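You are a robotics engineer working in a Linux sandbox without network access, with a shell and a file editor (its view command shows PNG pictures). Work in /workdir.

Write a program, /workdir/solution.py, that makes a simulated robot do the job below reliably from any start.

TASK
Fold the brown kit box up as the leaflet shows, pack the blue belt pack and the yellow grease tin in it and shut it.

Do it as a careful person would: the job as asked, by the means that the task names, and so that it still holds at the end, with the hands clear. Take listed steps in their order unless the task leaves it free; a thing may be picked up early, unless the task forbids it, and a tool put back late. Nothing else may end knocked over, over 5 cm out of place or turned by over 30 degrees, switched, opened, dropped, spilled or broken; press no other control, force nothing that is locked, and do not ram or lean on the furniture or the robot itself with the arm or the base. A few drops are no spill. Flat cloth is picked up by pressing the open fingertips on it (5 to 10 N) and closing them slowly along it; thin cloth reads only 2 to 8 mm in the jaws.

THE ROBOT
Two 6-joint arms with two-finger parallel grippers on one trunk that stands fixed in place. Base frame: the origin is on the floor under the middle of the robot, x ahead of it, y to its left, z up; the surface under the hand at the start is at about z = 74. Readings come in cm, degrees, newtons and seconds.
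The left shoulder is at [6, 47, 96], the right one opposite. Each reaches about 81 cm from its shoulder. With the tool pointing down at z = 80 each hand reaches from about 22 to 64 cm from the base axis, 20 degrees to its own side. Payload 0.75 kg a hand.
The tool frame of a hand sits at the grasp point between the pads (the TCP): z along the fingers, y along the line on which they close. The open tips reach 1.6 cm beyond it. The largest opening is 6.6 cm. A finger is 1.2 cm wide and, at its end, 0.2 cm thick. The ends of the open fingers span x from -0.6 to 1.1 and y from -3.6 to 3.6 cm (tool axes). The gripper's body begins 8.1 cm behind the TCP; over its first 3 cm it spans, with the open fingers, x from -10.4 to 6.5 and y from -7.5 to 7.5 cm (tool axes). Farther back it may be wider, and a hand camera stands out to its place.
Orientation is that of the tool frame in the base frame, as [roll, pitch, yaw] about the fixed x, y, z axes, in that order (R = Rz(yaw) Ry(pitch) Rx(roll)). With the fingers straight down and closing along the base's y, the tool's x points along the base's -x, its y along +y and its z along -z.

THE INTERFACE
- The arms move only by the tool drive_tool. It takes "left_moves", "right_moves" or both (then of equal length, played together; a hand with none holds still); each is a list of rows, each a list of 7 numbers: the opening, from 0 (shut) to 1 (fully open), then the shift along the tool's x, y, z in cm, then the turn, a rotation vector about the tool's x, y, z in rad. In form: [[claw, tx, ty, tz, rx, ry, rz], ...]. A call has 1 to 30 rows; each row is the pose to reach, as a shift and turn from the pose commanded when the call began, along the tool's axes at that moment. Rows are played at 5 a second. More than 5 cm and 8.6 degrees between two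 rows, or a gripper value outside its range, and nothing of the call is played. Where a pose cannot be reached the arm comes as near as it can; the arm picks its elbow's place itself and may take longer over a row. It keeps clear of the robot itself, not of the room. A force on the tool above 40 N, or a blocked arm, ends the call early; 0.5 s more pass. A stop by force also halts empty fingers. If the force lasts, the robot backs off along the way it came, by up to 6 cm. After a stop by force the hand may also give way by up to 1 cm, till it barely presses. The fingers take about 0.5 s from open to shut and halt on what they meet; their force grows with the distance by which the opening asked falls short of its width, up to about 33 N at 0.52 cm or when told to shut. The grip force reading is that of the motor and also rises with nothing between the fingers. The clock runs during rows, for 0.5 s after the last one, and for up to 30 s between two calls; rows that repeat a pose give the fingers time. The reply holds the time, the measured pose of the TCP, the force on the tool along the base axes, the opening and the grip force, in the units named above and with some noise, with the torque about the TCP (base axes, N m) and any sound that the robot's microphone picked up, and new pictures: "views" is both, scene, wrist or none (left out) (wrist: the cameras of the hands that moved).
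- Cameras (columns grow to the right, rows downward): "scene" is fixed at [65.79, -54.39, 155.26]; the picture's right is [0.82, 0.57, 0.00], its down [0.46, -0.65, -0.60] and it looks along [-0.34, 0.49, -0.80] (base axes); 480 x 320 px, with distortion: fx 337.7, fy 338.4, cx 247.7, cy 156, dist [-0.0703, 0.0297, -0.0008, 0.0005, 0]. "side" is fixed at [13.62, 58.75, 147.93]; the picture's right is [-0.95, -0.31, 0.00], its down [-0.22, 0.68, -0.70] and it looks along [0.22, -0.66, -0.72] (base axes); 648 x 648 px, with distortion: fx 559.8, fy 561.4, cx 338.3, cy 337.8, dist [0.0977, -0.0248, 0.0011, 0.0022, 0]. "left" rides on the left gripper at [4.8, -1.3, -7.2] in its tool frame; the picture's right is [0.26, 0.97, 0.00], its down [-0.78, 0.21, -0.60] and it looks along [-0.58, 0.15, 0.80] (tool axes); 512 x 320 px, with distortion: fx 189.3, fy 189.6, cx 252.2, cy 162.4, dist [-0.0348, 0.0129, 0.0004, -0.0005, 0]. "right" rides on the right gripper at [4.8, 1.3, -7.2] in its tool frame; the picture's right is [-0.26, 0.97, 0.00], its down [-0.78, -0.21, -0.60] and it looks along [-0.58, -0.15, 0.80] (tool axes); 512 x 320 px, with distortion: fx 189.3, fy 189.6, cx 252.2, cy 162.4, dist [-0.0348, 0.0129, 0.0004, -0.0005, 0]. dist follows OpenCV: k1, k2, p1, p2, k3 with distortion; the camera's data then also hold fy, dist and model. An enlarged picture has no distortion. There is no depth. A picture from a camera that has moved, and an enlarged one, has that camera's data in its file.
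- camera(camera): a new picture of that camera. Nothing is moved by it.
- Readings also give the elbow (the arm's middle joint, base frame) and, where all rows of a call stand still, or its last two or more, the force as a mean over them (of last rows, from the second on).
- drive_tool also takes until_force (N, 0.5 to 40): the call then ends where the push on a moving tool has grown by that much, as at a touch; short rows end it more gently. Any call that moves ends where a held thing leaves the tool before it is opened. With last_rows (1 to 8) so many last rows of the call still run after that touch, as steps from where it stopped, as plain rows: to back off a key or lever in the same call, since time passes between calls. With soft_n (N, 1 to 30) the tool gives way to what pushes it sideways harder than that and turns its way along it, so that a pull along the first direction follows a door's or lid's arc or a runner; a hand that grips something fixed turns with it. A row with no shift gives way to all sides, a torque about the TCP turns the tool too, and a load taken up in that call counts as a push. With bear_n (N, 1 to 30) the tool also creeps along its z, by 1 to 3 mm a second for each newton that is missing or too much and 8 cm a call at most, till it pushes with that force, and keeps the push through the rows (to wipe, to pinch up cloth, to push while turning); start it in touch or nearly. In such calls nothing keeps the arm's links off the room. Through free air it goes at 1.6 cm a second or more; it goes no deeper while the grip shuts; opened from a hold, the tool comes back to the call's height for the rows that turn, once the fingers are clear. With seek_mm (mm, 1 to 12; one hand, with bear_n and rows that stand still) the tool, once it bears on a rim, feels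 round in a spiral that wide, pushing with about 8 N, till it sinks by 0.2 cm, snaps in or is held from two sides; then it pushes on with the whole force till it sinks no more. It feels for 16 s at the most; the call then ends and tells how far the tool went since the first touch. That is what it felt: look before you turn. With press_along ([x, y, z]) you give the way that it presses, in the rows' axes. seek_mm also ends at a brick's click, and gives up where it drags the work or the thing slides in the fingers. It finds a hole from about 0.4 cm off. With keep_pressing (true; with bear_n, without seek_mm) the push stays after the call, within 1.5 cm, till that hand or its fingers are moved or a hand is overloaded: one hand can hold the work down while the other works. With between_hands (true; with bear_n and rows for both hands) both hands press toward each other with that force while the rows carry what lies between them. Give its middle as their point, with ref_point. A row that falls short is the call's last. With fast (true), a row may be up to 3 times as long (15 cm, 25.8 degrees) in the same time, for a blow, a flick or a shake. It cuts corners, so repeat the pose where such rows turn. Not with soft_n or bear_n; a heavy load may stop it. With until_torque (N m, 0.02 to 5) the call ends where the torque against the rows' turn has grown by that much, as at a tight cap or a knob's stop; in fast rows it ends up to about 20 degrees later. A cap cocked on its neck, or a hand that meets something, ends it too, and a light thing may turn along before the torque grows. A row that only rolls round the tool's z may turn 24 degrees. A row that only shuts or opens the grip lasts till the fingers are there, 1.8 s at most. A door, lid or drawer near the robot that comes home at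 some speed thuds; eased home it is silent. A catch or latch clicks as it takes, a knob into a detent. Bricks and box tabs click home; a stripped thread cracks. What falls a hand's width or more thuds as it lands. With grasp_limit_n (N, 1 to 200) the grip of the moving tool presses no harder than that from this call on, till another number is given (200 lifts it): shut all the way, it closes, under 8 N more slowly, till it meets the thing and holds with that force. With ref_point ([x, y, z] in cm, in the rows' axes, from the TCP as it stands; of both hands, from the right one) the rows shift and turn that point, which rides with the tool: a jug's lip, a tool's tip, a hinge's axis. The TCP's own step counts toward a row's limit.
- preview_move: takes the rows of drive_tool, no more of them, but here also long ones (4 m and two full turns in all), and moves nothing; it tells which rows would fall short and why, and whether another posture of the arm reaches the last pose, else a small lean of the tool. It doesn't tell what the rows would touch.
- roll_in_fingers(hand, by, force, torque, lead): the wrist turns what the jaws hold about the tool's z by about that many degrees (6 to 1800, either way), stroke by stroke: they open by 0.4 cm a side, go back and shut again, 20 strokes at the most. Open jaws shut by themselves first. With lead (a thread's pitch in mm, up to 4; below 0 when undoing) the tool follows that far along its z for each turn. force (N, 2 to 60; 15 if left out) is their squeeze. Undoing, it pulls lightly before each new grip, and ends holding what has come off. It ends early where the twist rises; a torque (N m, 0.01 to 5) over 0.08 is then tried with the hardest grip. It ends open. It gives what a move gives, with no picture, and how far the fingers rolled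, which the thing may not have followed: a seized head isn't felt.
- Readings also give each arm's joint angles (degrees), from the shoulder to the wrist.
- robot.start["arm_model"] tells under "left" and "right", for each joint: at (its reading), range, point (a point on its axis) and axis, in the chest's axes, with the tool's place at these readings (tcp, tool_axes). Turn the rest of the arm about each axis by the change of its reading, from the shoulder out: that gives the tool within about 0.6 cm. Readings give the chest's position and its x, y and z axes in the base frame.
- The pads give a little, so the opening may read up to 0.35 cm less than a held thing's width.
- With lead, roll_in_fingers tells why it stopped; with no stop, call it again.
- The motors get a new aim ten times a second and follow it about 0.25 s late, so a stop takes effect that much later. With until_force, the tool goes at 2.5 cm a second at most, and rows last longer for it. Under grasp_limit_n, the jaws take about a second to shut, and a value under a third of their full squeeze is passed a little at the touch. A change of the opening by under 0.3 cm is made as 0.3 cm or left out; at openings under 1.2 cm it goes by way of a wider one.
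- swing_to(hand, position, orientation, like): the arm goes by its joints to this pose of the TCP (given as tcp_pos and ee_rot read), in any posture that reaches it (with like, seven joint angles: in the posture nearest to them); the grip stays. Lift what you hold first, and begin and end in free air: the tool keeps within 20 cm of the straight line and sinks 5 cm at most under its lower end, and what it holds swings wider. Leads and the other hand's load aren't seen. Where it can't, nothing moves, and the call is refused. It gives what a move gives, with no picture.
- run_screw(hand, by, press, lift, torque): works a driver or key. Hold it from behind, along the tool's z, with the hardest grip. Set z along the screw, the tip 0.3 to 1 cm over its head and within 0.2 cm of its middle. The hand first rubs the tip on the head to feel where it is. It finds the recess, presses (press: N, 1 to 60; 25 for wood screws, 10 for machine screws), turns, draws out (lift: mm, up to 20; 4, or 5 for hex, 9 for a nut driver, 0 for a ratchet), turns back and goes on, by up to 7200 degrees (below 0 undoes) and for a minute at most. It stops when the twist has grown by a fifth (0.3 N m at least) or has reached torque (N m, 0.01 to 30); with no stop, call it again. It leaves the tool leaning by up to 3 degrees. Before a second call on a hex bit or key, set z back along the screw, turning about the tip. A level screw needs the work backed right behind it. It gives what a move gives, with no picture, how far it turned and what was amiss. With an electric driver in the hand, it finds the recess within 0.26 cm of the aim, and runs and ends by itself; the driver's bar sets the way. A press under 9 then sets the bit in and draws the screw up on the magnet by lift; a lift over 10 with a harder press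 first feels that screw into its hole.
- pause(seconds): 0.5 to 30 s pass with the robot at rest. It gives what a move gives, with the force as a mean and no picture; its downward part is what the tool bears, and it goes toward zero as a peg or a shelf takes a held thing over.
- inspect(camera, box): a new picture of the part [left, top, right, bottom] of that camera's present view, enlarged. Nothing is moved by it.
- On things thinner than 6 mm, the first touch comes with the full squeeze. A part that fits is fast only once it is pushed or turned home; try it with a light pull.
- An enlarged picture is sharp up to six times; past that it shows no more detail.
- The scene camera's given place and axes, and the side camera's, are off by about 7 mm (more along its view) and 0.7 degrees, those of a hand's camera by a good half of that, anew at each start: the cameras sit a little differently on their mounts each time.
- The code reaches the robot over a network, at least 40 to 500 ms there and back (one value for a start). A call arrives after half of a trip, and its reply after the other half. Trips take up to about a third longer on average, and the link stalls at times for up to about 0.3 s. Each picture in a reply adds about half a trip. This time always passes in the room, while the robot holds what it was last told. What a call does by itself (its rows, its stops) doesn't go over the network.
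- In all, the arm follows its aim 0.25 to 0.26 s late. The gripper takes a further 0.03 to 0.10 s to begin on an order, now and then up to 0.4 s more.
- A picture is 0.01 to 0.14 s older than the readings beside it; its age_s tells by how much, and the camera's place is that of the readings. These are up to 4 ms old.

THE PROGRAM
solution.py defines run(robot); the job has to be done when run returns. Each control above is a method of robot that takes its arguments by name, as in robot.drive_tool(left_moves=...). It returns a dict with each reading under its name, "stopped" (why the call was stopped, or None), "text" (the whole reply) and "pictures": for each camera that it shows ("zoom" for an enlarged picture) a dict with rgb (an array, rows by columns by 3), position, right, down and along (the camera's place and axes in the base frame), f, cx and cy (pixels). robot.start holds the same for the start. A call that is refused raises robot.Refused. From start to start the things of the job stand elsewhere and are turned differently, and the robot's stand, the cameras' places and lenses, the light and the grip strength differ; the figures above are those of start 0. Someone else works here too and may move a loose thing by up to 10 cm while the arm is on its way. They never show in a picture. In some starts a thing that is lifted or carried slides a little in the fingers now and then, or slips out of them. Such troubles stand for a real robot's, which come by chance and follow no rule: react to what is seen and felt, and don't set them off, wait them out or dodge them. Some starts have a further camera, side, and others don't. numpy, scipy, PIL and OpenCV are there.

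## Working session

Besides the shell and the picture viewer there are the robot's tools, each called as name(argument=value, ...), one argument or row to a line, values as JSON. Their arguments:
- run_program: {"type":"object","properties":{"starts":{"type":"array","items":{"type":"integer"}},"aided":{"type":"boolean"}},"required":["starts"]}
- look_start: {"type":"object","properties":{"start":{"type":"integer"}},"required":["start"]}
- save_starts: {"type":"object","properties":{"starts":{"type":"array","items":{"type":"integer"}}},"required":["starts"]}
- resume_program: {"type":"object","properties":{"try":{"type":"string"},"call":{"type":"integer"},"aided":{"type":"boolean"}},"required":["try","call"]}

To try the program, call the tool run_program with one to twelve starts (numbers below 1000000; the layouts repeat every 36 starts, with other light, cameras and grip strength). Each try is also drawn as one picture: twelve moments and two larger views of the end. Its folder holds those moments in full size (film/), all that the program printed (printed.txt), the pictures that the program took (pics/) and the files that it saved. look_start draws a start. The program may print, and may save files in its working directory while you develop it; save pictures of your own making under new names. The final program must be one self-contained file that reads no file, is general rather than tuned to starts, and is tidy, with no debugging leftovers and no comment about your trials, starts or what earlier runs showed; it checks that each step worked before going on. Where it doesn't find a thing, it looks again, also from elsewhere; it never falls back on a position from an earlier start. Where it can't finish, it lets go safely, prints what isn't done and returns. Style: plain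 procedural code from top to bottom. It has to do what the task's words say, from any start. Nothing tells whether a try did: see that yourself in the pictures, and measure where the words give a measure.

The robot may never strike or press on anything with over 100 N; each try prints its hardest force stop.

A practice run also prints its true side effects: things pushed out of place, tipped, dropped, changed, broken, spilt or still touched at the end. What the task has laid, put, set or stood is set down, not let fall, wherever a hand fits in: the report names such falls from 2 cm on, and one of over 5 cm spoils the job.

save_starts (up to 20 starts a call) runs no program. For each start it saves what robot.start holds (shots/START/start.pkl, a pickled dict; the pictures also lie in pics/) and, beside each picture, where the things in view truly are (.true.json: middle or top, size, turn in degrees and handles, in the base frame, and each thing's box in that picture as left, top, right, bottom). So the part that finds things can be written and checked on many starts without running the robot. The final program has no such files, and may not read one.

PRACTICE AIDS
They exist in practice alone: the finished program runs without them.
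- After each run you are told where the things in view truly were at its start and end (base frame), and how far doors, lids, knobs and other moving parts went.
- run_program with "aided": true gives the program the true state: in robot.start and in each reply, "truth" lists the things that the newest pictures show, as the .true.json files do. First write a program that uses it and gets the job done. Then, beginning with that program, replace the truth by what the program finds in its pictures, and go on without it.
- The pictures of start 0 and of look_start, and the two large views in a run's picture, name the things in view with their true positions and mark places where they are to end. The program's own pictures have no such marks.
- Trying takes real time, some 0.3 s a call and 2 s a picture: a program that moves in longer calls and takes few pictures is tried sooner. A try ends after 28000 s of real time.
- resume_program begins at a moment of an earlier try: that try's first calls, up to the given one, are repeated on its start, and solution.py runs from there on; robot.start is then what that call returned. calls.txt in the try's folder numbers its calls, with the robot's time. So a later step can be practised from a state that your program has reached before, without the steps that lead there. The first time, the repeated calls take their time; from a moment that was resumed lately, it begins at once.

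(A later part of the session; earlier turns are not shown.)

```bash
cd /workdir; cat src/e_see.py
```

```text
# ---------------------------------------------------------------- pictures

def project(cam, points):
    """Pixels of points that are given in the camera's axes."""
    z = np.maximum(points[..., 2], 0.01)
    x, y = points[..., 0] / z, points[..., 1] / z
    k1, k2, p1, p2, k3 = cam["dist"]
    r2 = np.minimum(x * x + y * y, 3)
    k = 1 + r2 * (k1 + r2 * (k2 + r2 * k3))
    return np.stack([cam["f"] * (x * k + 2 * p1 * x * y + p2 * (r2 + 2 * x * x)) + cam["cx"],
                     cam["fy"] * (y * k + p1 * (r2 + 2 * y * y) + 2 * p2 * x * y) + cam["cy"]], -1)


def sample(image, pixels, order=1):
    return map_coordinates(image, [pixels[..., 1], pixels[..., 0]], order=order)


def given_pose(cam):
    return vec(*cam["position"]), np.column_stack([cam["right"], cam["down"], cam["along"]])


def note_camera(hand, cam):
    """Keep a hand camera's lens and its given place on the tool."""
    p, R = forward(hand, read_joints(hand))
    eye, axes = given_pose(cam)
    now.arm[hand].camera = SimpleNamespace(cam=cam, at=(eye - p) @ R, axes=R.T @ axes, error=np.zeros(6))


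def camera_pose(hand, q, error=None):
    camera = now.arm[hand].camera
    error = camera.error if error is None else error
    p, R = forward(hand, q)
    return p + R @ (camera.at + camera.axes @ error[:3]), R @ (camera.axes @ turn(error[3:]))


def past_fingers(hand, width):
    """Which pixels of a hand's camera look past its own fingers."""
    camera = now.arm[hand].camera
    clear = np.zeros(camera.cam["rgb"].shape[:2], np.uint8)
    clear[2:-2, 2:-2] = 1
    finger = np.vstack([grid((-0.9, 1.4), (-0.3, 0.6), (1.9,)), grid((-2.6, 2.6), (-0.3, 3.5), (-4.5,))])
    for side in (1, -1):
        pixels = project(camera.cam, ((finger + (0, width / 2, 0)) * (1, side, 1) - camera.at) @ camera.axes)
        cv2.fillConvexPoly(clear, cv2.convexHull(pixels.astype(np.int32)), 0)
    return clear


def develop(hand, cam):
    """A hand camera's picture in white balance, with how the arms stood when it was taken."""
    rgb = cv2.GaussianBlur(cam["rgb"].astype(np.float32), (0, 0), 0.7) + 8
    tint = np.log(rgb / rgb[..., 1:2])
    grey = (rgb[..., 1] > 55) & (np.abs(tint[..., 0] - tint[..., 2]) < 0.3)
    if grey.any():
        rgb /= np.exp(np.median(tint[grey], axis=0))
    camera, other = now.arm[hand].camera, now.arm[OTHER[hand]]
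    eye, axes = given_pose(cam)
    R = axes @ camera.axes.T
    return SimpleNamespace(hand=hand, cam=cam, q=inverse(hand, eye - R @ camera.at, R), rgb=rgb,
                           warmth=np.log(rgb[..., 0] / rgb[..., 2]), brown=rgb[..., 0] - rgb[..., 2],
                           clear=past_fingers(hand, jaws(hand)) * (rgb.max(-1) > 34),
                           beside=balls(OTHER[hand], other.q, other.grip))


def shoot(hand):
    return develop(hand, now.robot.camera(camera=hand)["pictures"][hand])


def viewpoint(shot):
    return camera_pose(shot.hand, shot.q + now.arm[shot.hand].offset)


def pixels_of(shot, points):
    eye, axes = viewpoint(shot)
    return project(shot.cam, (points - eye) @ axes)


def in_sight(eye, points, beside):
    """Which points are hidden neither by the other arm, nor by the robot's plate, nor by the leaflet."""
    rays = points - eye
    along = np.maximum(unit(rays) @ (beside - eye).T, 0)
    free = (length(beside - eye) ** 2 - along ** 2 > (RADII + 1) ** 2).all(-1)
    free &= (eye[0] + rays[..., 0] * (PLATE[1] - eye[2]) / rays[..., 2] > PLATE[0]) | (points[..., 2] > PLATE[1])
    return free & np.all([leaflet_gap(eye + k * rays) > 0 for k in (0.7, 0.85, 1)], 0)


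def cardness(shot, pixels):
    """From -1 where a picture is grey to 1 where it has the colour of card; 0 where it doesn't tell."""
    return sample(np.clip((shot.warmth - 0.22) / 0.12, -1, 1) * shot.clear, pixels)


# ---------------------------------------------------------------- seeing the box

REACH = 45  # outlines are drawn this far from the box's middle


def make_rim():
    """Points along the panels' edges: their panel, and their place on both faces, twice a little apart."""
    names, points = [], []
    for name, panel in PANELS.items():
        for a, b in zip(panel.outline, np.roll(panel.outline, -1, 0)):
            for t in np.arange(0.35, length(b - a) - 0.25, 0.5):
                p, ahead = a + unit(b - a) * t, a + unit(b - a) * (t + 0.05)
                if not (p[1] < -18.8 and 3.1 < abs(p[0]) < 7.1):  # the tabs stand out here
                    names.append(list(PANELS).index(name))
                    points.append([(*spot, z) for z in (0, CARD) for spot in (p, ahead)])
    return np.array(names), np.array(points)


RIM_PANEL, RIM = make_rim()


def folded(panels, points, angles):
    turns, shifts = (np.array(column)[panels] for column in zip(*placements(angles).values()))
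    return points @ np.swapaxes(turns, 1, 2) + shifts[:, None]


def shadow(eye, points):
    """The places on the table that lie behind points, seen from an eye; all in the box frame."""
    return eye[:2] + (points[..., :2] - eye[:2]) * eye[2] / np.maximum(eye[2] - points[..., 2:], 3)


def silhouette(eye, angles, cell):
    """A map of the table in the box frame, with 1 where the card hides it from an eye."""
    mask = np.zeros((int(2 * REACH / cell) + 1,) * 2, np.uint8)
    for name, (A, b) in placements(angles).items():
        corners = np.array([(*spot, z) for spot in PANELS[name].outline for z in (0, CARD)]) @ A.T + b
        cv2.fillConvexPoly(mask, cv2.convexHull((16 * (shadow(eye, corners) + REACH) / cell).astype(np.int32)), 1, 8, 4)
    return mask


def outline(eye, angles):
    """The rim points that an eye sees against the table: panel, place when flat, place now, and the way out."""
    placed = folded(RIM_PANEL, RIM, angles)
    spots, mask = shadow(eye, placed), silhouette(eye, angles, 0.1)
    across = unit((spots[:, 1] - spots[:, 0]) @ vec(0, 1, -1, 0).reshape(2, 2) + 1e-9)
    found = []
    for out in (across, -across):
        face = 2 * (np.sum((spots[:, 2] - spots[:, 0]) * out, -1) > 0)
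        each = np.arange(len(face))
        covered = [sample(mask, (spots[each, face] + d * out + REACH) / 0.1, 0) for d in (-0.7, -0.2, 0.2, 0.6, 1.1)]
        keep = (np.transpose(covered) == (1, 1, 0, 0, 0)).all(-1)
        found.append([column[keep] for column in (RIM_PANEL, RIM[each, face], placed[each, face], out)])
    return [np.concatenate(column) for column in zip(*found)]


def ground(shot, pose, cell, reach=REACH):
    """What a picture says of card on the table round a pose, as a map."""
    R, t = box_axes(pose)
    steps = np.arange(int(2 * reach / cell) + 1) * cell - reach
    points = grid(steps, steps, (0,))[:, (1, 0, 2)] @ R.T + t
    told = cardness(shot, pixels_of(shot, points)) * in_sight(viewpoint(shot)[0], points, shot.beside)
    return told.reshape(len(steps), -1).astype(np.float32)


def matches(shot, pose, turns, far):
    """How well the card's silhouette fits a picture for some turns, and shifts in cm up to far, from a pose."""
    told = ground(shot, (*pose[:2], 0), 1, REACH + far)
    scores = []
    for yaw in pose[2] + turns:
        R, t = box_axes((*pose[:2], yaw))
        mask = silhouette((viewpoint(shot)[0] - t) @ R, now.angles, 0.25).astype(np.float32)
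        mask = cv2.warpAffine(mask, cv2.getRotationMatrix2D((4 * REACH,) * 2, -np.degrees(yaw), 1), mask.shape)
        mask = cv2.blur(2 * mask - cv2.dilate(mask, np.ones((21, 21))), (4, 4))[::4, ::4]
        scores.append(cv2.matchTemplate(told, np.ascontiguousarray(mask), cv2.TM_CCORR))
    return np.array(scores)


def best_match(scores, pose, turns):
    k, row, column = np.unravel_index(scores.argmax(), scores.shape)
    far = scores.shape[1] // 2
    return pose + (column - far, row - far, turns[k])


def search(shot, pose, far):
    turns = np.radians(np.arange(-4, 5) * far / 3)
    return best_match(matches(shot, pose, turns, far), pose, turns)


def shapes(name):
    """The angles that a crease may have, together with those of the creases that bend along with it."""
    if name in ("front", "top"):
        return [rolled(*angles) for angles in grid(range(0, 91, 6), range(0, 181, 10))]
    if name in ("back", "lid"):
        return [{"back": back, "lid": lid} for back, lid in grid(range(0, 91, 6), range(0, 91, 6))]
    if name in SIDES:  # creasing a side levers its ears back
        return [{name: angle, **ears_of(name, ears)} for angle, ears in grid(range(0, 101, 4), range(0, -51, -10))]
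    return [{name: angle} for angle in np.arange(-52.0 if name in EARS else 0.0, 112, 4)]


def guess_shape(shot, name, expected):
    """The shape in which the silhouette fits a picture best (in doubt, the one that is expected),
    and by how many square cm it fits better than with the first crease at quite another angle."""
    told, eye, options = ground(shot, now.box, 0.3), in_box(viewpoint(shot)[0]), shapes(name)
    angles, expected = np.array([list(shape.values()) for shape in options]), [expected[key] for key in options[0]]
    scores = 0.3 ** 2 * vec(*(np.sum(told * silhouette(eye, {**now.angles, **shape}, 0.3)) for shape in options))
    best = np.argmax(scores - np.abs(angles - expected) @ (0.04, 0.1, 0.1)[:len(expected)])
    rivals = (np.abs(angles[:, 0] - angles[best, 0]) > 25) & (angles[:, 0] <= max(expected[0], 50))
    return options[best], scores[best] - scores[rivals].max(initial=-np.inf)


def find_edges(shot, pixels, normals, reach):
    """The nearest fall from brown to grey across each of some places in a picture, and whether there is one."""
    steps = np.arange(-reach - 1, reach + 1.01, 0.5)
    lines = pixels[:, None] + normals[:, None] * steps[:, None]
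    profile = sample(shot.brown, lines)
    fall = profile[:, :-4] - profile[:, 4:]
    inside, outside = (cardness(shot, lines[:, 2:-2] + d * normals[:, None]) for d in (-2.5, 3))
    best = np.clip((fall * (inside > 0) * (outside < 0)).argmax(1), 1, fall.shape[1] - 2)
    before, peak, after = (fall[np.arange(len(best)), best + k] for k in (-1, 0, 1))
    fine = np.clip((before - after) / (2 * (before - 2 * peak + after) - 1e-6), -1, 1)
    edges = pixels + normals * (steps[best + 2] + fine / 2)[:, None]
    return edges, (peak > 5) & (cardness(shot, edges - 2.5 * normals) > 0) & (cardness(shot, edges + 3 * normals) < 0)


def fit_outline(shot, pose, doubt, loose=()):
    """Lay the card's outline on the edges in a picture, by a small motion of it and by bending loose creases."""
    R, t = box_axes(pose)
    eye, axes = viewpoint(shot)
    doubt = np.r_[doubt, np.full(len(loose), 4.0)]

    def bent(x):
        return {**now.angles, **{name: now.angles[name] + change for name, change in zip(loose, x[6:])}}

    def pixels(x, points):
        return project(shot.cam, ((points @ turn(np.radians(x[3:6])).T + x[:3]) @ R.T + t - eye) @ axes)

    def misses(x):
        at = pixels(x, folded(panels[good], flat[good, None], bent(x))[:, 0])
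        return np.r_[np.sum((at - edges[good]) * normals[good], -1), x / doubt]

    x = np.zeros(len(doubt))
    for reach in (12, 7, 4, 2.5):
        local_eye = ((eye - t) @ R - x[:3]) @ turn(np.radians(x[3:6]))
        panels, flat, points, out = outline(local_eye, bent(x))
        behind = shadow(local_eye, points)
        at, ahead = (pixels(x, np.c_[behind + d, np.zeros(len(out))]) for d in (0, out[:, ::-1] * (-0.05, 0.05)))
        normals = unit((ahead - at)[:, ::-1] * (1, -1) + 1e-9)
        normals *= np.sign(np.sum(normals * (pixels(x, np.c_[behind + 0.1 * out, np.zeros(len(out))]) - at), -1))[:, None]
        shown = sample(shot.clear, at + 4 * normals, 0) * sample(shot.clear, at - 3 * normals, 0) > 0
        shown &= in_sight(eye, points @ R.T + t, shot.beside)
        edges, good = find_edges(shot, at, normals, reach)
        good &= shown
        fit = least_squares(misses, x, loss="cauchy", f_scale=max(0.5, reach / 4), x_scale=doubt, xtol=1e-3, ftol=1e-4)
        x = fit.x
    close = np.abs(fit.fun[:-len(x)]) < 1.2
    return SimpleNamespace(shot=shot, axes=R @ turn(np.radians(x[3:6])), origin=t + R @ x[:3], angles=bent(x),
                           information=fit.jac.T @ fit.jac, count=close.sum(), share=close.sum() / (shown.sum() + 5),
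                           panels=panels[good][close])


def pose_of(fit):
    """Where on the table a fitted outline lies."""
    yaw = np.arctan2(-fit.axes[0, 1], fit.axes[1, 1])
    return vec(*fit.origin[:2], now.box[2] + (yaw - now.box[2] + np.pi) % (2 * np.pi) - np.pi)


# ---------------------------------------------------------------- seeing the leaflet and the loose things

SIZES = {"belt pack": vec(10, 4.8, 2), "grease tin": vec(4.7, 4.7, 2)}


def find_leaflet(shots, doubt):
    """Find the leaflet by its print: three rows of three brown drawings with white between them."""
    def slope(yaw):
        return rot_z(yaw) @ turn((np.radians(63), 0, 0))

    drawings = (grid((-13.3, 0, 13.3), (4.7, 13.9, 22.8), (0,))[:, None] + grid((-1.3, 1.3), (-1, 1), (0,)))
    white = np.vstack([grid((-19.7, -6.7, 6.7, 19.7), np.linspace(1.5, 26, 7), (0,)),
                       grid((-16, -11, -3, 3, 11, 16), (9.3, 18.4), (0,))])
    spots = np.vstack([drawings.reshape(-1, 3), white])
    signs = np.where(np.arange(len(spots)) < 36, 1, -1)

    def scores(poses):
        points = np.c_[poses[:, :2], np.full(len(poses), TABLE)][:, None] + spots @ np.swapaxes(slope(poses[:, 2]), 1, 2)
        told = np.array([cardness(shot, pixels_of(shot, points)) for shot in shots])
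        return (told.sum(0) / (np.abs(told).sum(0) + 0.5)) @ signs / len(spots)

    poses = grid(np.arange(36, 80, 2.0), np.arange(-30, 54, 2.0), np.radians(np.arange(-126, -20, 7)))
    for size in (1, 0.4, 0):
        merit = scores(poses)
        best = poses[np.argsort(-merit)[:8]]
        poses = (best[:, None] + size * grid(*[np.linspace(-1.4, 1.4, 5)] * 2, np.radians(np.linspace(-4, 4, 5))))
        poses = poses.reshape(-1, 3)
    x, y, yaw = best.mean(0)
    return SimpleNamespace(foot=vec(x, y, TABLE), axes=slope(yaw), doubt=doubt)


def spot_thing(shot, name):
    """The pose of the belt pack or the grease tin where a picture shows all of it, else None."""
    red, green, blue = np.moveaxis(shot.rgb, -1, 0)
    tinted = (blue > 1.45 * red) & (blue > 1.2 * green) if name == "belt pack" else (green > 2.2 * blue) & (red > green)
    mask = cv2.morphologyEx((tinted * shot.clear).astype(np.uint8), cv2.MORPH_CLOSE, np.ones((3, 3)))
    (eye, axes), cam, size = viewpoint(shot), shot.cam, SIZES[name]
    lens = vec(cam["f"], 0, cam["cx"], 0, cam["fy"], cam["cy"], 0, 0, 1).reshape(3, 3)
    fingers = 1 - past_fingers(shot.hand, OPENING)
    for contour in sorted(cv2.findContours(mask, cv2.RETR_EXTERNAL, cv2.CHAIN_APPROX_NONE)[0], key=len)[:-6:-1]:
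        hull = cv2.convexHull(contour)[:, 0]
        rays = np.c_[cv2.undistortPoints(hull[:, None].astype(float), lens, vec(*cam["dist"]))[:, 0], np.ones(len(hull))]
        rays = rays @ axes.T
        if len(contour) < 30 or rays[:, 2].max() > -0.3 or sample(cv2.dilate(fingers, np.ones((5, 5))), hull, 0).any():
            continue
        points = eye + rays * (TABLE + size[2] / 2 - eye[2]) / rays[:, 2:]
        centre, sides, angle = cv2.minAreaRect(points[:, :2].astype(np.float32))
        excess = np.sort(sides)[::-1] - size[:2]
        if excess.min() > -0.9 and excess.max() < 2.2 and in_sight(eye, points, shot.beside).all():
            return SimpleNamespace(name=name, size=size, pose=vec(*centre, np.radians(angle + 90 * (sides[0] < sides[1]))),
                                   slant=length(eye[:2] - centre) / (eye[2] - TABLE))
    return None


def find_table_edge(shots):
    """The table's near edge, as a straight step in brightness that all pictures put in the same place,
    and along its axes the part of the table that is known from what lies on it."""
    R, t = box_axes()
    lying = np.vstack([card_points() @ R.T + t] + [vec(*thing.pose[:2], TABLE) for thing in now.things])
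    best = -np.inf, None
    for heading in np.arctan2(*now.leaflet.axes[1::-1, 1]) + np.radians(np.arange(-18, 19, 1.5)):
        axes = rot_z(heading)
        nearest = (lying @ axes[:, 0]).min()
        inward = np.arange(nearest - 24, nearest + 2, 0.3)
        points = (grid(inward, t @ axes[:, 1] + np.arange(-45, 25, 2.0), (TABLE,)) @ axes.T).reshape(len(inward), -1, 3)
        total, count = 0, 0
        for shot in shots:
            pixels = pixels_of(shot, points)
            grey = (cardness(shot, pixels) < -0.5) & in_sight(viewpoint(shot)[0], points, shot.beside)
            light = np.log(sample(shot.rgb[..., 1], pixels) + 1)
            both = grey[:-4] & grey[4:]
            total, count = total + both * np.clip(light[4:] - light[:-4], -0.2, 0.2), count + both
        step = np.abs(total / (count + 1)).sum(1) / ((count > 0).sum(1) + 8)
        if step.max() > best[0]:
            best = step.max(), axes, inward[step.argmax() + 2]
    _, axes, distance = best
    return SimpleNamespace(axes=axes, distance=distance, low=(lying @ axes).min(0), high=(lying @ axes).max(0))
```

```bash
cd /workdir; cat src/f_look.py; cat dev/x2.py dev/strict.py dev/y4.py dev/devlib.py
```

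```text
# ---------------------------------------------------------------- choosing where to look from

def attitudes(tilts, spins):
    """The tool's axes for fingers that lean from straight down by some angles, every way round."""
    return np.array([turn(np.radians(tilt) * rot_z(heading)[0]) @ DOWN @ rot_z(spin) for tilt in tilts
                     for heading in np.linspace(0, 2 * np.pi, 1 + tilt // 3, endpoint=False)
                     for spin in np.linspace(0, 2 * np.pi, spins, endpoint=False)])


VIEWING = attitudes((0, 14, 28), 10)


def vantages(hand, eyes):
    """For each of some places, the postures in free air that put a hand's camera there."""
    card = raised(card_points())
    for eye in eyes:
        q = inverse(hand, eye - VIEWING @ now.arm[hand].camera.at, VIEWING)
        q = q[np.isfinite(joint_cost(q))]
        q = q[free_gap(hand, q, 1, card) > 3] if len(q) else q
        if len(q):
            yield eye, q


def shown(hand, eye, q, points):
    """Which points a hand's camera would show from each of some postures."""
    other = now.arm[OTHER[hand]]
    pixels = project(now.arm[hand].camera.cam, (points - eye) @ camera_pose(hand, q)[1])
    clear = cv2.erode(past_fingers(hand, OPENING), np.ones((15, 15)))
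    return sample(clear, pixels, 0) * in_sight(eye, points, balls(OTHER[hand], other.q, other.grip))


def telling_spots(eye, name, angle):
    """The spots on the table that would look different from an eye if a crease had another angle."""
    differing = silhouette(eye, now.angles, 0.7) != silhouette(eye, {**now.angles, name: angle}, 0.7)
    return np.argwhere(differing.T[..., None]) * 0.7 - (REACH, REACH, 0)


def box_views(hand, name=None):
    """Postures for a look at the box, and how well each would tell its pose and the angle of one crease."""
    R, t = box_axes()
    postures, merits = [np.zeros((0, 6))], [np.zeros(0)]
    for eye, q in vantages(hand, grid(range(-12, 13, 6), range(-14, 29, 7), (25, 33)) @ R.T + t):
        _, _, points, out = outline(in_box(eye), now.angles)
        seen = shown(hand, eye, q, points @ R.T + t)
        pulls = np.c_[out, (points[:, 0] * out[:, 1] - points[:, 1] * out[:, 0]) / 12]
        pulls *= (np.where(points[:, 2] < 1, 25, 12) / length(points - in_box(eye)))[:, None]
        merit = np.log(np.linalg.eigvalsh(np.einsum("vp,pi,pj->vij", seen, pulls, pulls))[:, 0] + 0.1)
        if name:
            angle = now.angles[name]
            areas = [shown(hand, eye, q, telling_spots(in_box(eye), name, other) @ R.T + t).sum(1) / 2
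                     for other in ((angle - 15, 0) if angle > 15 else (angle + 20, angle + 60))]
            merit += 1.5 * np.log(0.5 + np.min(areas, 0).clip(0, 15))
        postures.append(q)
        merits.append(merit - 0.5 * joint_cost(q))
    return np.vstack(postures), np.concatenate(merits)


def thing_views(hand, thing):
    """Postures for a look at a loose thing, the better the more nearly from above."""
    centre = vec(*thing.pose[:2], TABLE + 1)
    ring = centre + grid((-1, 0, 1), (-1, 0, 1), (0,)) * (thing.size / 2 + 1) @ rot_z(thing.pose[2]).T
    postures, merits = [np.zeros((0, 6))], [np.zeros(0)]
    for eye, q in vantages(hand, centre + grid(range(-18, 13, 6), range(-18, 19, 6), (21, 28))):
        postures.append(q)
        merits.append(shown(hand, eye, q, ring).sum(1) - length(eye - centre) / 5 - 0.5 * joint_cost(q))
    return np.vstack(postures), np.concatenate(merits)


def pictures_from(views, count):
    """Take pictures from the best of some postures of either hand, each time from somewhere else."""
    views = {hand: (q, merits - 0.25 * length(q - now.arm[hand].q)) for hand, (q, merits) in views.items() if len(q)}
    for _ in range(count if views else 0):
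        hand = max(views, key=lambda h: views[h][1].max())
        q, merits = views[hand]
        card = raised(card_points())
        best = np.argsort(-merits)[:60]
        best = best[free_gap(hand, q[best], 1, card) > 2]
        if len(best):
            travel(hand, q[best[0]], 1, rest=3)
            yield shoot(hand)
        merits -= 3 * np.exp(-length(q - now.arm[hand].q) / 0.5) + (len(best) == 0)


# ---------------------------------------------------------------- keeping track of the work

def free_hands():
    return [hand for hand in HANDS if not now.arm[hand].hold]


def read_box(shot, name, margin):
    """Update the box's pose and creases from a picture, if it bears them out. A named crease may be far
    from what is expected, and has to be told by some margin."""
    before, better_by = (now.box, now.angles), margin
    for far in (3, 12):
        now.box = search(shot, before[0], far)
        for _ in range(2 if name else 1):
            if name:
                shape, better_by = guess_shape(shot, name, before[1])
                now.angles = {**now.angles, **shape}
            loose = [crease for crease, angle in now.angles.items() if angle != 0 and crease not in now.locked]
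            fit = fit_outline(shot, now.box, (1, 1, 0.15, 0.25, 0.25, 3), loose)
            now.box = pose_of(fit)
        if fit.share > 0.7 and fit.count > 35 and better_by >= margin:
            now.angles = fit.angles
            for thing in now.things:
                seen = spot_thing(shot, thing.name)
                if seen and length(seen.pose[:2] - thing.pose[:2]) > 2:
                    thing.pose = seen.pose
            return True
        now.box, now.angles = before
    return False


def look_at_box(name=None):
    """See where the box is and how it is folded, from more places if need be."""
    for count, margin in ((2, 5), (3, 4), (4, -np.inf)):
        views = {hand: box_views(hand, name) for hand in free_hands()}
        if any(read_box(shot, name, margin) for shot in pictures_from(views, count)):
            return
        for hand in HANDS:
            retire(hand)
    raise Trouble("the box can't be made out")


def look_at_thing(thing):
    """See where a loose thing is: from close by, or else in a new look round."""
    def find(shots):
        for shot in shots:
            seen = spot_thing(shot, thing.name)
            if seen:
                thing.pose = seen.pose
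                return True
        return False

    for _ in range(2):
        expected = thing.pose
        views = {hand: thing_views(hand, thing) for hand in free_hands()}
        if not (find(pictures_from(views, 3)) or find(look_round(0)) or find(look_round(1))):
            raise Trouble("the %s can't be found" % thing.name)
        if length(thing.pose[:2] - expected[:2]) < 3:
            return


# ---------------------------------------------------------------- the first look round

def look_round(attempt):
    """Pictures of the whole table from high over it."""
    for hand in HANDS:
        let_go(hand)
        travel(hand, rest_joints(hand, z=107), 1)
    for hand in HANDS[::-1]:
        s, aside = SIGN[hand], (0, 7, -7)[attempt]
        for x, y, tilt, heading, spin in ((26, 28, 0, 0, 0), (35, 27, 18, 0, -25), (30, 14, 32, 0, 0),
                                          (34, 6, 15, 40, 10), (28, 10, 0, 0, 40)):
            R = turn(np.radians(tilt) * rot_z(np.radians(s * heading - 90))[:, 0]) @ DOWN @ rot_z(np.radians(s * spin))
            travel(hand, inverse(hand, vec(x + abs(aside) / 2, -s * (y + aside), 109), R), 1, rest=3)
            yield shoot(hand)
        travel(hand, rest_joints(hand, z=107), 1)


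def fit_blank(shots, pose, far):
    fits = [fit_outline(shot, search(shot, pose, far) if far else pose, (2, 2, 1.5, 3, 3, 3)) for shot in shots]
    return [fit for fit in fits if fit.share > 0.75 and fit.count > 45]


def find_blank(shots):
    """Find the flat blank anywhere in reach, and which of its ends is the lid."""
    middle, turns = vec(38, 5, 0), np.radians(np.arange(0, 360, 5))
    scores = sum(maximum_filter(score, (3, 5, 5), mode=("wrap", "nearest", "nearest")) + 0.2 * score
                 for score in (matches(shot, middle, turns, 26) for shot in shots))
    first = best_match(scores, middle, turns)
    second = best_match(scores * (np.cos(middle[2] + turns - first[2]) < -0.9)[:, None, None], middle, turns)
    now.box, fits = max(((pose, fit_blank(shots, pose, 6)) for pose in (first, second)),
                        key=lambda found: sum(fit.count for fit in found[1]))
    return fits


def calibrate(fits):
    """Find the joints' offsets, the cameras' true places and the blank's pose that agree with all pictures."""
    seen = []
    for fit in fits:
        eye, axes = viewpoint(fit.shot)
        lever = np.eye(6)
        lever[:3, 3:] = np.radians(np.cross((eye - fit.origin) @ fit.axes, np.eye(3)).T)
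        spread = np.linalg.inv(fit.information) + lever @ np.diag(np.repeat((0.05, 0.15), 3) ** 2) @ lever.T
        seen.append((fit.shot, (fit.origin - eye) @ axes, axes.T @ fit.axes, np.linalg.inv(np.linalg.cholesky(spread))))
    doubt = np.tile(np.r_[np.radians(np.full(6, 2)), 0.25, 0.25, 0.7, np.radians(np.full(3, 0.4))], 2)

    def misses(x):
        R, t = box_axes(now.box + x[24:])
        errors = dict(zip(HANDS, (x[:24] * doubt).reshape(2, 12)))
        rows = [x[:24]]
        for shot, origin, blank, weight in seen:
            eye, axes = camera_pose(shot.hand, shot.q + errors[shot.hand][:6], errors[shot.hand][6:])
            rows.append(weight @ np.r_[(eye + axes @ origin - t) @ R, np.degrees(rotvec_of(R.T @ axes @ blank))])
        return np.concatenate(rows)

    x = least_squares(misses, least_squares(misses, np.zeros(27)).x, loss="soft_l1", f_scale=2).x
    now.box = now.box + x[24:]
    for hand, error in zip(HANDS, (x[:24] * doubt).reshape(2, 12)):
        arm = now.arm[hand]
        arm.q = arm.q + error[:6] - arm.offset
        arm.offset, arm.camera.error = error[:6], error[6:]


def close_pictures(hand, taken):
    """Pictures of the blank from postures that differ as much as can be."""
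    q, merits = box_views(hand)
    q = q[merits > merits.max() - 1.3] if len(q) else q
    chosen = [shot.q for shot in taken if shot.hand == hand] + [now.arm[hand].q]
    for _ in range(6 if len(q) else 0):
        chosen.append(q[cdist(q * (2, 2, 2, 1, 1.5, 0.7), np.array(chosen) * (2, 2, 2, 1, 1.5, 0.7)).min(1).argmax()])
    left, shots = chosen[-6:], []
    while left:
        travel(hand, left.pop(np.argmin(length(np.array(left) - now.arm[hand].q))), 1, rest=3)
        shots.append(shoot(hand))
    retire(hand)
    return shots


def survey():
    """Find the blank, the leaflet, the table's edge and the two things, and calibrate the arms on the blank."""
    for attempt in range(3):
        shots = list(look_round(attempt))
        fits = find_blank(shots)
        if {fit.shot.hand for fit in fits} != set(HANDS):
            continue
        calibrate(fits)
        now.leaflet = find_leaflet(shots, 2.5)
        for hand in HANDS:
            shots += close_pictures(hand, shots)
        calibrate(fit_blank(shots, now.box, 3))
        fits = fit_blank(shots, now.box, 0)
        if len(fits) < 12 or max(length(fit.origin - box_axes()[1]) for fit in fits) > 1.5:
            continue
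        calibrate(fits)
        now.leaflet = None
        sightings = [[seen for seen in (spot_thing(shot, name) for shot in shots) if seen] for name in SIZES]
        if all(sightings):
            now.things = [min(seen, key=lambda thing: thing.slant) for seen in sightings]
            now.leaflet = find_leaflet(shots, 0.6)
            now.edge = find_table_edge(shots)
            return
    raise Trouble("the blank and the things to pack can't be made out")

import traceback
sh=lambda n:n if isinstance(n,str) or n is None else n[0][0]+''.join('+-'[k<0] for k in n[1:])
def things_true(): upd(); return [(TR[n]['centre'],TR[n]['yaw'],TR[n].get('tilt')) for n in ('blue belt pack','yellow grease tin') if n in TR]
def both():
    upd(); o=[]
    for n,k in SH.items():
        t,m=TR.get(n,{}).get('now',0),now.angles[KEY[n]]
        if (abs(t-LASTA.get(k,(0,0))[0])>2.5 or abs(m-LASTA.get(k,(0,0))[1])>4): o.append('%s=%.0f/%.0f'%(k,t,m)); LASTA[k]=(t,m)
    return ' '.join(o)
LASTA={}
def boxerr():
    b=tbox()
    if not b: return ''
    e=deg(now.box)-vec(*b[0],b[1]); e[2]=(e[2]+180)%360-180
    return '(%.0f,%.0f,%.0f) e(%.1f,%.1f,%.1f)'%(*deg(now.box),*e)
STRICT=[False]
class Enough(Exception): pass
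def _act(r,plan):
    n=plan.job.name; ok=n not in still_open(['front'] if n=='top' else [n])
    log('DONE' if ok else 'FAILED',sh(n),both(),boxerr())
    if not ok:
        snap()
        if STRICT[0]: raise Enough()
for _n in ('raise_panel','turn_ear','lift_front','lock_front','shut_lid'): hook(_n,after=_act)
WORK={k:(a,globals()[b.__name__],c) for k,(a,b,c) in WORK.items()}
def _hold(plan):
    s=plan.stops[0]; log('PLAN',sh(plan.job.name),plan.hand[0],'%.1f'%plan.cost,v1(s.tip[:2]),v1(s.R[:2,2]),s.side,'hold',v1(plan.helps[0][0].tip[:2]),v1(plan.helps[0][0].R[:2,2]))
hook('take_hold',before=_hold,after=lambda r,p: r or log('HOLD FAILED'))
v1=lambda v:'('+','.join(('%.1f'%x).replace('.0','').replace('-0,','0,') for x in v)+')'
LF=[None,None]
hook('fit_outline',after=lambda r,*a: LF.__setitem__(0,r))
hook('guess_shape',after=lambda r,sht,n,e: LF.__setitem__(1,[*r[0].values(),r[1]]))
def _rb(r,shot,names,m):
    if not r: log('  read_box failed',shot.n,shot.hand,sh(names),'share %.2f'%LF[0].share,LF[0].count,names and np.array(LF[1]))
hook('read_box',after=_rb)
hook('slide_box',before=lambda g: log('SLIDE to',v1(deg(g))))
hook('drag',after=lambda r,h,g: log('  drag',boxerr()))
hook('prise_once',after=lambda r,*a: log('  prise %.0f'%r))
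hook('lift_lid',after=lambda r,*a: log('  lift',angs(),'|',mine()))
hook('carry',after=lambda r,t,*a: log('CARRY',t.name,r,deg(t.pose),things_true()))
hook('look_at_thing',after=lambda r,t: log('  seen',t.name,deg(t.pose),deg(pose_in_box(t.pose))))
hook('survey',after=lambda r: log('leaflet',now.leaflet.foot,'edge',now.edge.axes[:,0],'%.1f'%now.edge.distance,[deg(t.pose) for t in now.things]))
_print=print
def print(*a,**k):
    if 'file' in k: return _print(*a,**k)
    _print(*a); log('PRINT',*a)
    if STRICT[0] and a[0].startswith('Trying'): raise Enough()
_run=run
def run(robot):
    try: _run(robot)
    except Enough: pass
    except Exception: log(traceback.format_exc()); raise
    finally: log('END',angs(),things_true()); dump()
import copy,base64
def _ck(*a):
    st={k:v for k,v in vars(now).items() if k not in ('robot','reading','failed')}
    pickle.dump(st,open('ck_%d_%.0f.pkl'%(CALLS[0],now.reading['time']),'wb'))
CALLS=[0]
hook('look_at_box',after=_ck); hook('survey',after=_ck); hook('look_at_thing',after=_ck)
def snap(tag=''):
    for c in ('scene','side'):
        cam=now.robot.start['pictures'].get(c) if 'pictures' in now.robot.start else None
        cam=cam or SNAPCAM.get(c)
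        if not cam: continue
        eye,axes=given_pose(cam); u=project(cam,(world(0,SNAPY[0],5)-eye)@axes); r=cam['f']*19/length(world(0,0,0)-eye)
        H,W=(320,480) if c=='scene' else (648,648)
        b=[int(max(0,u[0]-r)),int(max(0,u[1]-r)),int(min(W,u[0]+r)),int(min(H,u[1]+r))]
        cv2.imwrite('snap_%04.0f%s_%s.png'%(now.reading['time'],tag,c),now.robot.inspect(camera=c,box=b)['pictures']['zoom']['rgb'][...,::-1])
SNAPCAM={}; SNAPY=[4]
_play=play
def play(*a,**k):
    try: return _play(*a,**k)
    except Trouble: snap(); raise
VERBOSE=set(); INOP=[None]
_follow=follow
def some(keys): return ' '.join(w for w in angs().split() if w.split('=')[0] in keys.split())
def heard(): return re.findall('heard:.*',now.reading['text'])
def follow(hand,stops,pace=0.8,**o):
    if INOP[0] is None: return _follow(hand,stops,pace,**o)
    for i,s in enumerate(stops):
        _follow(hand,[s],pace,**{**o,'rest':o.get('rest',1) if i==len(stops)-1 else 0})
        log('    ',hand[0],s.tip,'off',tip_at(hand,s.side)-s.tip,'w %.1f'%jaws(hand),some(INOP[0]),*heard())
def verbose(fn,keys,cond=lambda p:True):
    def b(p,*a):
        if cond(p): upd(now.robot.camera(camera='scene')); INOP[0]=keys
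    hook(fn,before=b,after=lambda *a: INOP.__setitem__(0,None))
    global WORK; WORK={k:(a,globals()[b.__name__],c) for k,(a,b,c) in WORK.items()}
def restore(robot,blob,n):
    CALLS[0]=n
    for c in ('scene','side'):
        try: SNAPCAM[c]=robot.camera(camera=c)['pictures'][c]; CALLS[0]+=1
        except robot.Refused: pass
    vars(now).update(pickle.loads(base64.b64decode(blob))); now.robot=Spy(robot); now.reading=robot.start; now.failed=[]; now.shut=False
class Spy:
    def __init__(s,r): s.r=r; s.Refused=r.Refused; s.start=r.start
    def __getattr__(s,n):
        def f(*a,**k):
            r=getattr(s.r,n)(*a,**k); CALLS[0]+=1
            if n not in('camera','inspect'):
                with open('texts.txt','a') as o: _print('%.1f'%r['time'],n,{h:len(k.get(h+'_moves',[])) for h in HANDS},' | '.join(l for l in r['text'].split('\n') if not re.match(r'(time|left_|right_|chest|truth|left joints|right joints)',l)),*[(r[h+'_joint angles'],r[h+'_force']) for h in HANDS],file=o)
            return r
        return f
_run2=run
def run(robot): _run2(Spy(robot))
STRICT[0]=True
_pl=play
def play(paths,*a,**k):
    _pl(paths,*a,**k)
    if WATCH and len(paths)==1:
        h=list(paths)[0]; log('     ',h[0],tip_at(h),'w %.2f'%jaws(h),some('FW WT IW'),*heard())
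WATCH=[]
hook('press_tabs',before=lambda p:(upd(now.robot.camera(camera='scene')),WATCH.append(1)),after=lambda *a:WATCH.clear())
def exp():
    plan=next_plan(['front']); log(plan.helps[1][0].tip,plan.helps[1][0].R[:,2],plan.helps[1][0].R[:,0]); take_hold(plan) and lock_front(plan)

import pickle, time, os
np.set_printoptions(precision=2, suppress=True, linewidth=220)
def log(*a):
    with open('log.txt','a') as f: print('%5.0f'%now.reading.get('time',0),*a,file=f)
TR={}
KEY={'left side':('side',-1),'right side':('side',1),'left front ear':('ear',-1,-1),'right front ear':('ear',1,-1),'left back ear':('ear',-1,1),'right back ear':('ear',1,1),'front wall':'front','wall top':'top','inner wall':'inner','back wall':'back','lid':'lid','left lid wing':('wing',-1),'right lid wing':('wing',1),'lid flap':'flap'}
SH={'left side':'LS','right side':'RS','left front ear':'LF','right front ear':'RF','left back ear':'LB','right back ear':'RB','front wall':'FW','wall top':'WT','inner wall':'IW','back wall':'BW','lid':'LID','left lid wing':'LW','right lid wing':'RW','lid flap':'FL'}
def upd(r=None):
    r=r or now.reading
    for t in r.get('truth') or []: TR[t['name'].replace('brown kit box ','')]=t
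def angs():
    upd(); return ' '.join(f"{s}={TR[n]['now']:.0f}" for n,s in SH.items() if n in TR and abs(TR[n]['now'])>0.9)
def mine():
    return ' '.join(f"{s}={now.angles[KEY[n]]:.0f}" for n,s in SH.items() if abs(now.angles[KEY[n]])>0.9)
def deg(p): return vec(p[0],p[1],np.degrees(p[2]))
def tbox():
    upd(); b=TR.get('brown kit box'); return b and (b['centre'][:2],b['yaw'],b['tilt'])
def hook(name,before=None,after=None):
    f=globals()[name]
    def g(*a,**k):
        if before: before(*a,**k)
        r=f(*a,**k)
        if after: after(r,*a,**k)
        return r
    g.__name__=name; globals()[name]=g
SHOTS=[]
def _develop(r,hand,cam): SHOTS.append((hand,cam,{h:now.arm[h].q.copy() for h in HANDS},{h:now.arm[h].grip for h in HANDS},now.box.copy(),dict(now.angles),{h:(now.arm[h].offset,now.arm[h].camera.error) for h in HANDS})); r.n=len(SHOTS)-1
hook('develop',after=_develop)
def _cal(r,fits): pass
hook('calibrate',after=_cal)
def dump():
    pickle.dump((SHOTS,TR),open('data.pkl','wb'))
```

```bash
cd /workdir; ls runs/064_start32 | grep -v ck_; ls runs/064_start3 | grep -v ck_; tail -22 runs/064_start32/log.txt | cut -c1-220; cat dev/lidlib.py | head -120
```

```text
calls.txt
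data.pkl
film
film.png
log.txt
pics
printed.txt
snap_1096_scene.png
snap_1096_side.png
solution.py
texts.txt
calls.txt
data.pkl
film
film.png
log.txt
pics
printed.txt
snap_0170_scene.png
snap_0170_side.png
solution.py
texts.txt
  797   prise 11
  807   prise 62
  819 DONE flap FL=64/64 (41,-8,8) e(0.1,-0.4,-1.4)
  819 SLIDE to (33,-4,-24)
  861   drag (35,-5,-18) e(0.2,-0.2,-1.2)
  887   drag (34,-4,-21) e(0.3,-0.2,-0.8)
  887 PLAN w- l 2.9 (-14.1,21) (0.1,-0.6) 1 hold (-3,16.5) (0,0.5)
  916   prise 13
  924   prise 11
  934   prise 61
  948 DONE w- LW=81/88 (34,-5,-24) e(0.3,-0.3,-1.0)
  956   seen belt pack [ 34.98 -37.02 111.26] [ 14.14 -29.01 135.26]
  982 CARRY belt pack True [30.73 -2.94 66.  ] [([30.8, -2.7, 75.3], -113.0, 0), ([40.2, -22.2, 75.0], 121.0, 0)]
  984   seen belt pack [30.95 -2.42 66.15] [-3.61  0.96 90.15]
  987   seen grease tin [ 40.08 -22.61 134.24] [ 12.94 -13.77 158.24]
 1006 CARRY grease tin True [37.31 -5.87 66.  ] [([30.8, -2.7, 75.3], -113.0, 0), ([37.1, -5.8, 75.3], 93.0, 0)]
 1009   seen grease tin [37.1  -6.03 64.04] [ 3.48  0.17 88.04]
 1009 PLAN lid l 1.7 (0,29.2) (-0,-0.3) 1 hold (0,-7.4) (-0.4,0.5)
 1020   read_box failed 55 left None share 0.50 33 None
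 1056   lift LS=90 RS=90 LF=90 RF=90 LB=81 RB=82 FW=90 WT=93 IW=86 LID=9 LW=81 RW=96 FL=61 | LS=90 RS=90 LF=90 RF=90 LB=83 RB=83 FW=90 WT=90 IW=90 BW=14 LW=80 RW=97 FL=61
 1096 FAILED lid BW=4/4 LID=37/36 LW=81/78 FL=65/90 (34,-5,-25) e(0.2,-0.2,-0.5)
 1096 END LS=90 RS=90 LF=90 RF=90 LB=81 RB=82 FW=90 WT=93 IW=86 BW=4 LID=37 LW=81 RW=96 FL=65 [([30.9, -2.7, 75.3], -113.0, 0), ([37.2, -5.8, 75.3], 92.0, 0)]
def heard(): return [l for l in now.reading['text'].split('\n') if 'hear' in l]
def lid_point(b,l,rho,out=0.15):
    A,t=placements({**now.angles,'back':b,'lid':l})['lid']
    return A@vec(0,12.96+rho,0.15-out)+t
def lidangs(): return angs().split('IW')[-1]
def hold_front():
    out=vec(0,-1,0)
    R=along_edge(out,0,1,30)
    if inverse('right',*in_world(stop((0,-7.4,5.7),R,0))[:2])[5]**2>3: R=along_edge(out,0,-1,30)
    s=stop((0,-7.4,5.6+tip_drop(R)),R,0)
    approach('right',s); follow('right',[s],.5); play({'right':bearing('right',(0,6,0))}); now.arm['right'].hold=s
    return R
def lift1(lean=20):
    out=vec(0,1,0); hand='left'
    side=min((1,-1),key=lambda k: joint_cost(inverse(hand,*in_world(stop((0,28,0),along_edge(out,12,-k,14),1,k))[:2])))
    R=along_edge(out,0,-side,lean); root=vec(0,7.65,tip_drop(R)); W=19.75
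    st=[stop(root+out*(W+1.8)+.3*UP,R,1,side),stop(root+out*(W+.8),R,1,side,-2.5*UP),stop(root+out*W,R,1,side,-5*out-2*UP)]
    approach(hand,st[0],1.2); follow(hand,st,.5); root=in_box(tip_at(hand,side))-W*out
    for angles in ([0],[1,2,3,5],[8,12,16],[20,25,30],[36,42,48],[54,60,66,70]):
        follow(hand,[stop(root+W*spoke(out,a),R,1,side,-np.interp(a,(8,30,60),(8,4,1.5))*spoke(out,a)+(min(a/2,1.3)-(a==0))*spoke(out,a+90)) for a in angles],.8,rest=0)
        upd(); d=in_box(tip_at(hand,side))-root; log('lift',angles[-1],d,round(np.linalg.norm(d)-W,2),lidangs(),TR['brown kit box']['centre'],TR['brown kit box']['tilt'])
    follow(hand,[stop(root+W*spoke(out,a),R,1,side,-2*spoke(out,a)) for a in (66,60,54,48,42,36,30,25,20)],.8,rest=0); upd(); log(lidangs())
    p=root+(W+1)*spoke(out,17)
    follow(hand,[stop(p,R,1,side),stop(p+(0,1,7),R,1,side)],.8); upd(); log(lidangs()); sync()
    return side
def lift2(side,RH,last=62):
    out=vec(0,1,0); hand='left'
    lean=48; R=along_edge(out,0,-side,lean); face=along_edge(out,0,-side,lean-21)[:,2]
    def at(b,l,d,f=1.0):
        th=b+l
        if th<90-lean+21: p=lid_point(b,l,14.4,.15)+d*face+(0,.3,0)
        else: p=lid_point(b,l,14.4-d,.4)
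        return stop(p,R,0,0,f*spoke(out,b+l+90))
    s0=at(14,0,4.2,f=0)
    follow(hand,[stop((0,32,13),R,0),stop((0,31,2),R,0),s0],1.2); upd(); log(s0.tip,lidangs())
    st=[at(22,2,4.2),at(30,5,4.1),at(42,7,4),at(54,8,3.9),at(66,9,3.8),at(78,10,3.7),at(90,11,3.6),at(90,24,3.6),at(90,36,3.6),at(90,48,3.6),at(90,56,3.6),at(90,last,3.6)]
    for i,s in enumerate(st):
        follow(hand,[s],1,rest=0); upd(); log(i,in_box(tip_at(hand))-s.tip,angs(),TR['brown kit box']['centre'],TR['brown kit box']['tilt'],heard())
    log('MARK',now.reading['time'])
    return at,R
def tuck(at,R,RH):
    hand='left'
    follow('right',[stop((0,-7.6,5.9),RH,0),stop((0,-9,7.0),RH,0),stop((0,-9,8.8),RH,0),stop((0,-5.6,8.8),RH,0,0,(0,3,0))],.5); upd(); log('guide',angs(),TR['brown kit box']['centre'])
    now.robot.inspect(camera='right',box=[0,0,512,320])
    for l,y,z in ((66,-6.0,7.9),(70,-6.2,7.2),(74,-6.4,6.6),(78,-6.5,6.3)):
        play({hand:line(hand,[in_world(at(90,l,3.6,2))],.5),'right':line('right',[in_world(stop((0,y,z),RH,0,0,(0,3,0)))],.5)}); upd(); log(l,angs(),TR['brown kit box']['centre'],heard())
    now.robot.inspect(camera='right',box=[0,0,512,320])
    follow('right',[stop((0,-9,7),RH,0)]); now.arm['right'].hold=None; retire('right')
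    for f in (2,4,8,14):
        follow(hand,[at(90,90,3.6,f=f)]); upd(); log(f,angs(),in_box(tip_at(hand)),heard())
    follow(hand,[stop(lid_point(90,90,11,3),R,0)],.3); upd(); log(f,angs(),heard())
    retire(hand); zoom('scene',world(0,0,5),14); ang('end')
    now.reading=now.robot.pause(seconds=10); ang('end')
```

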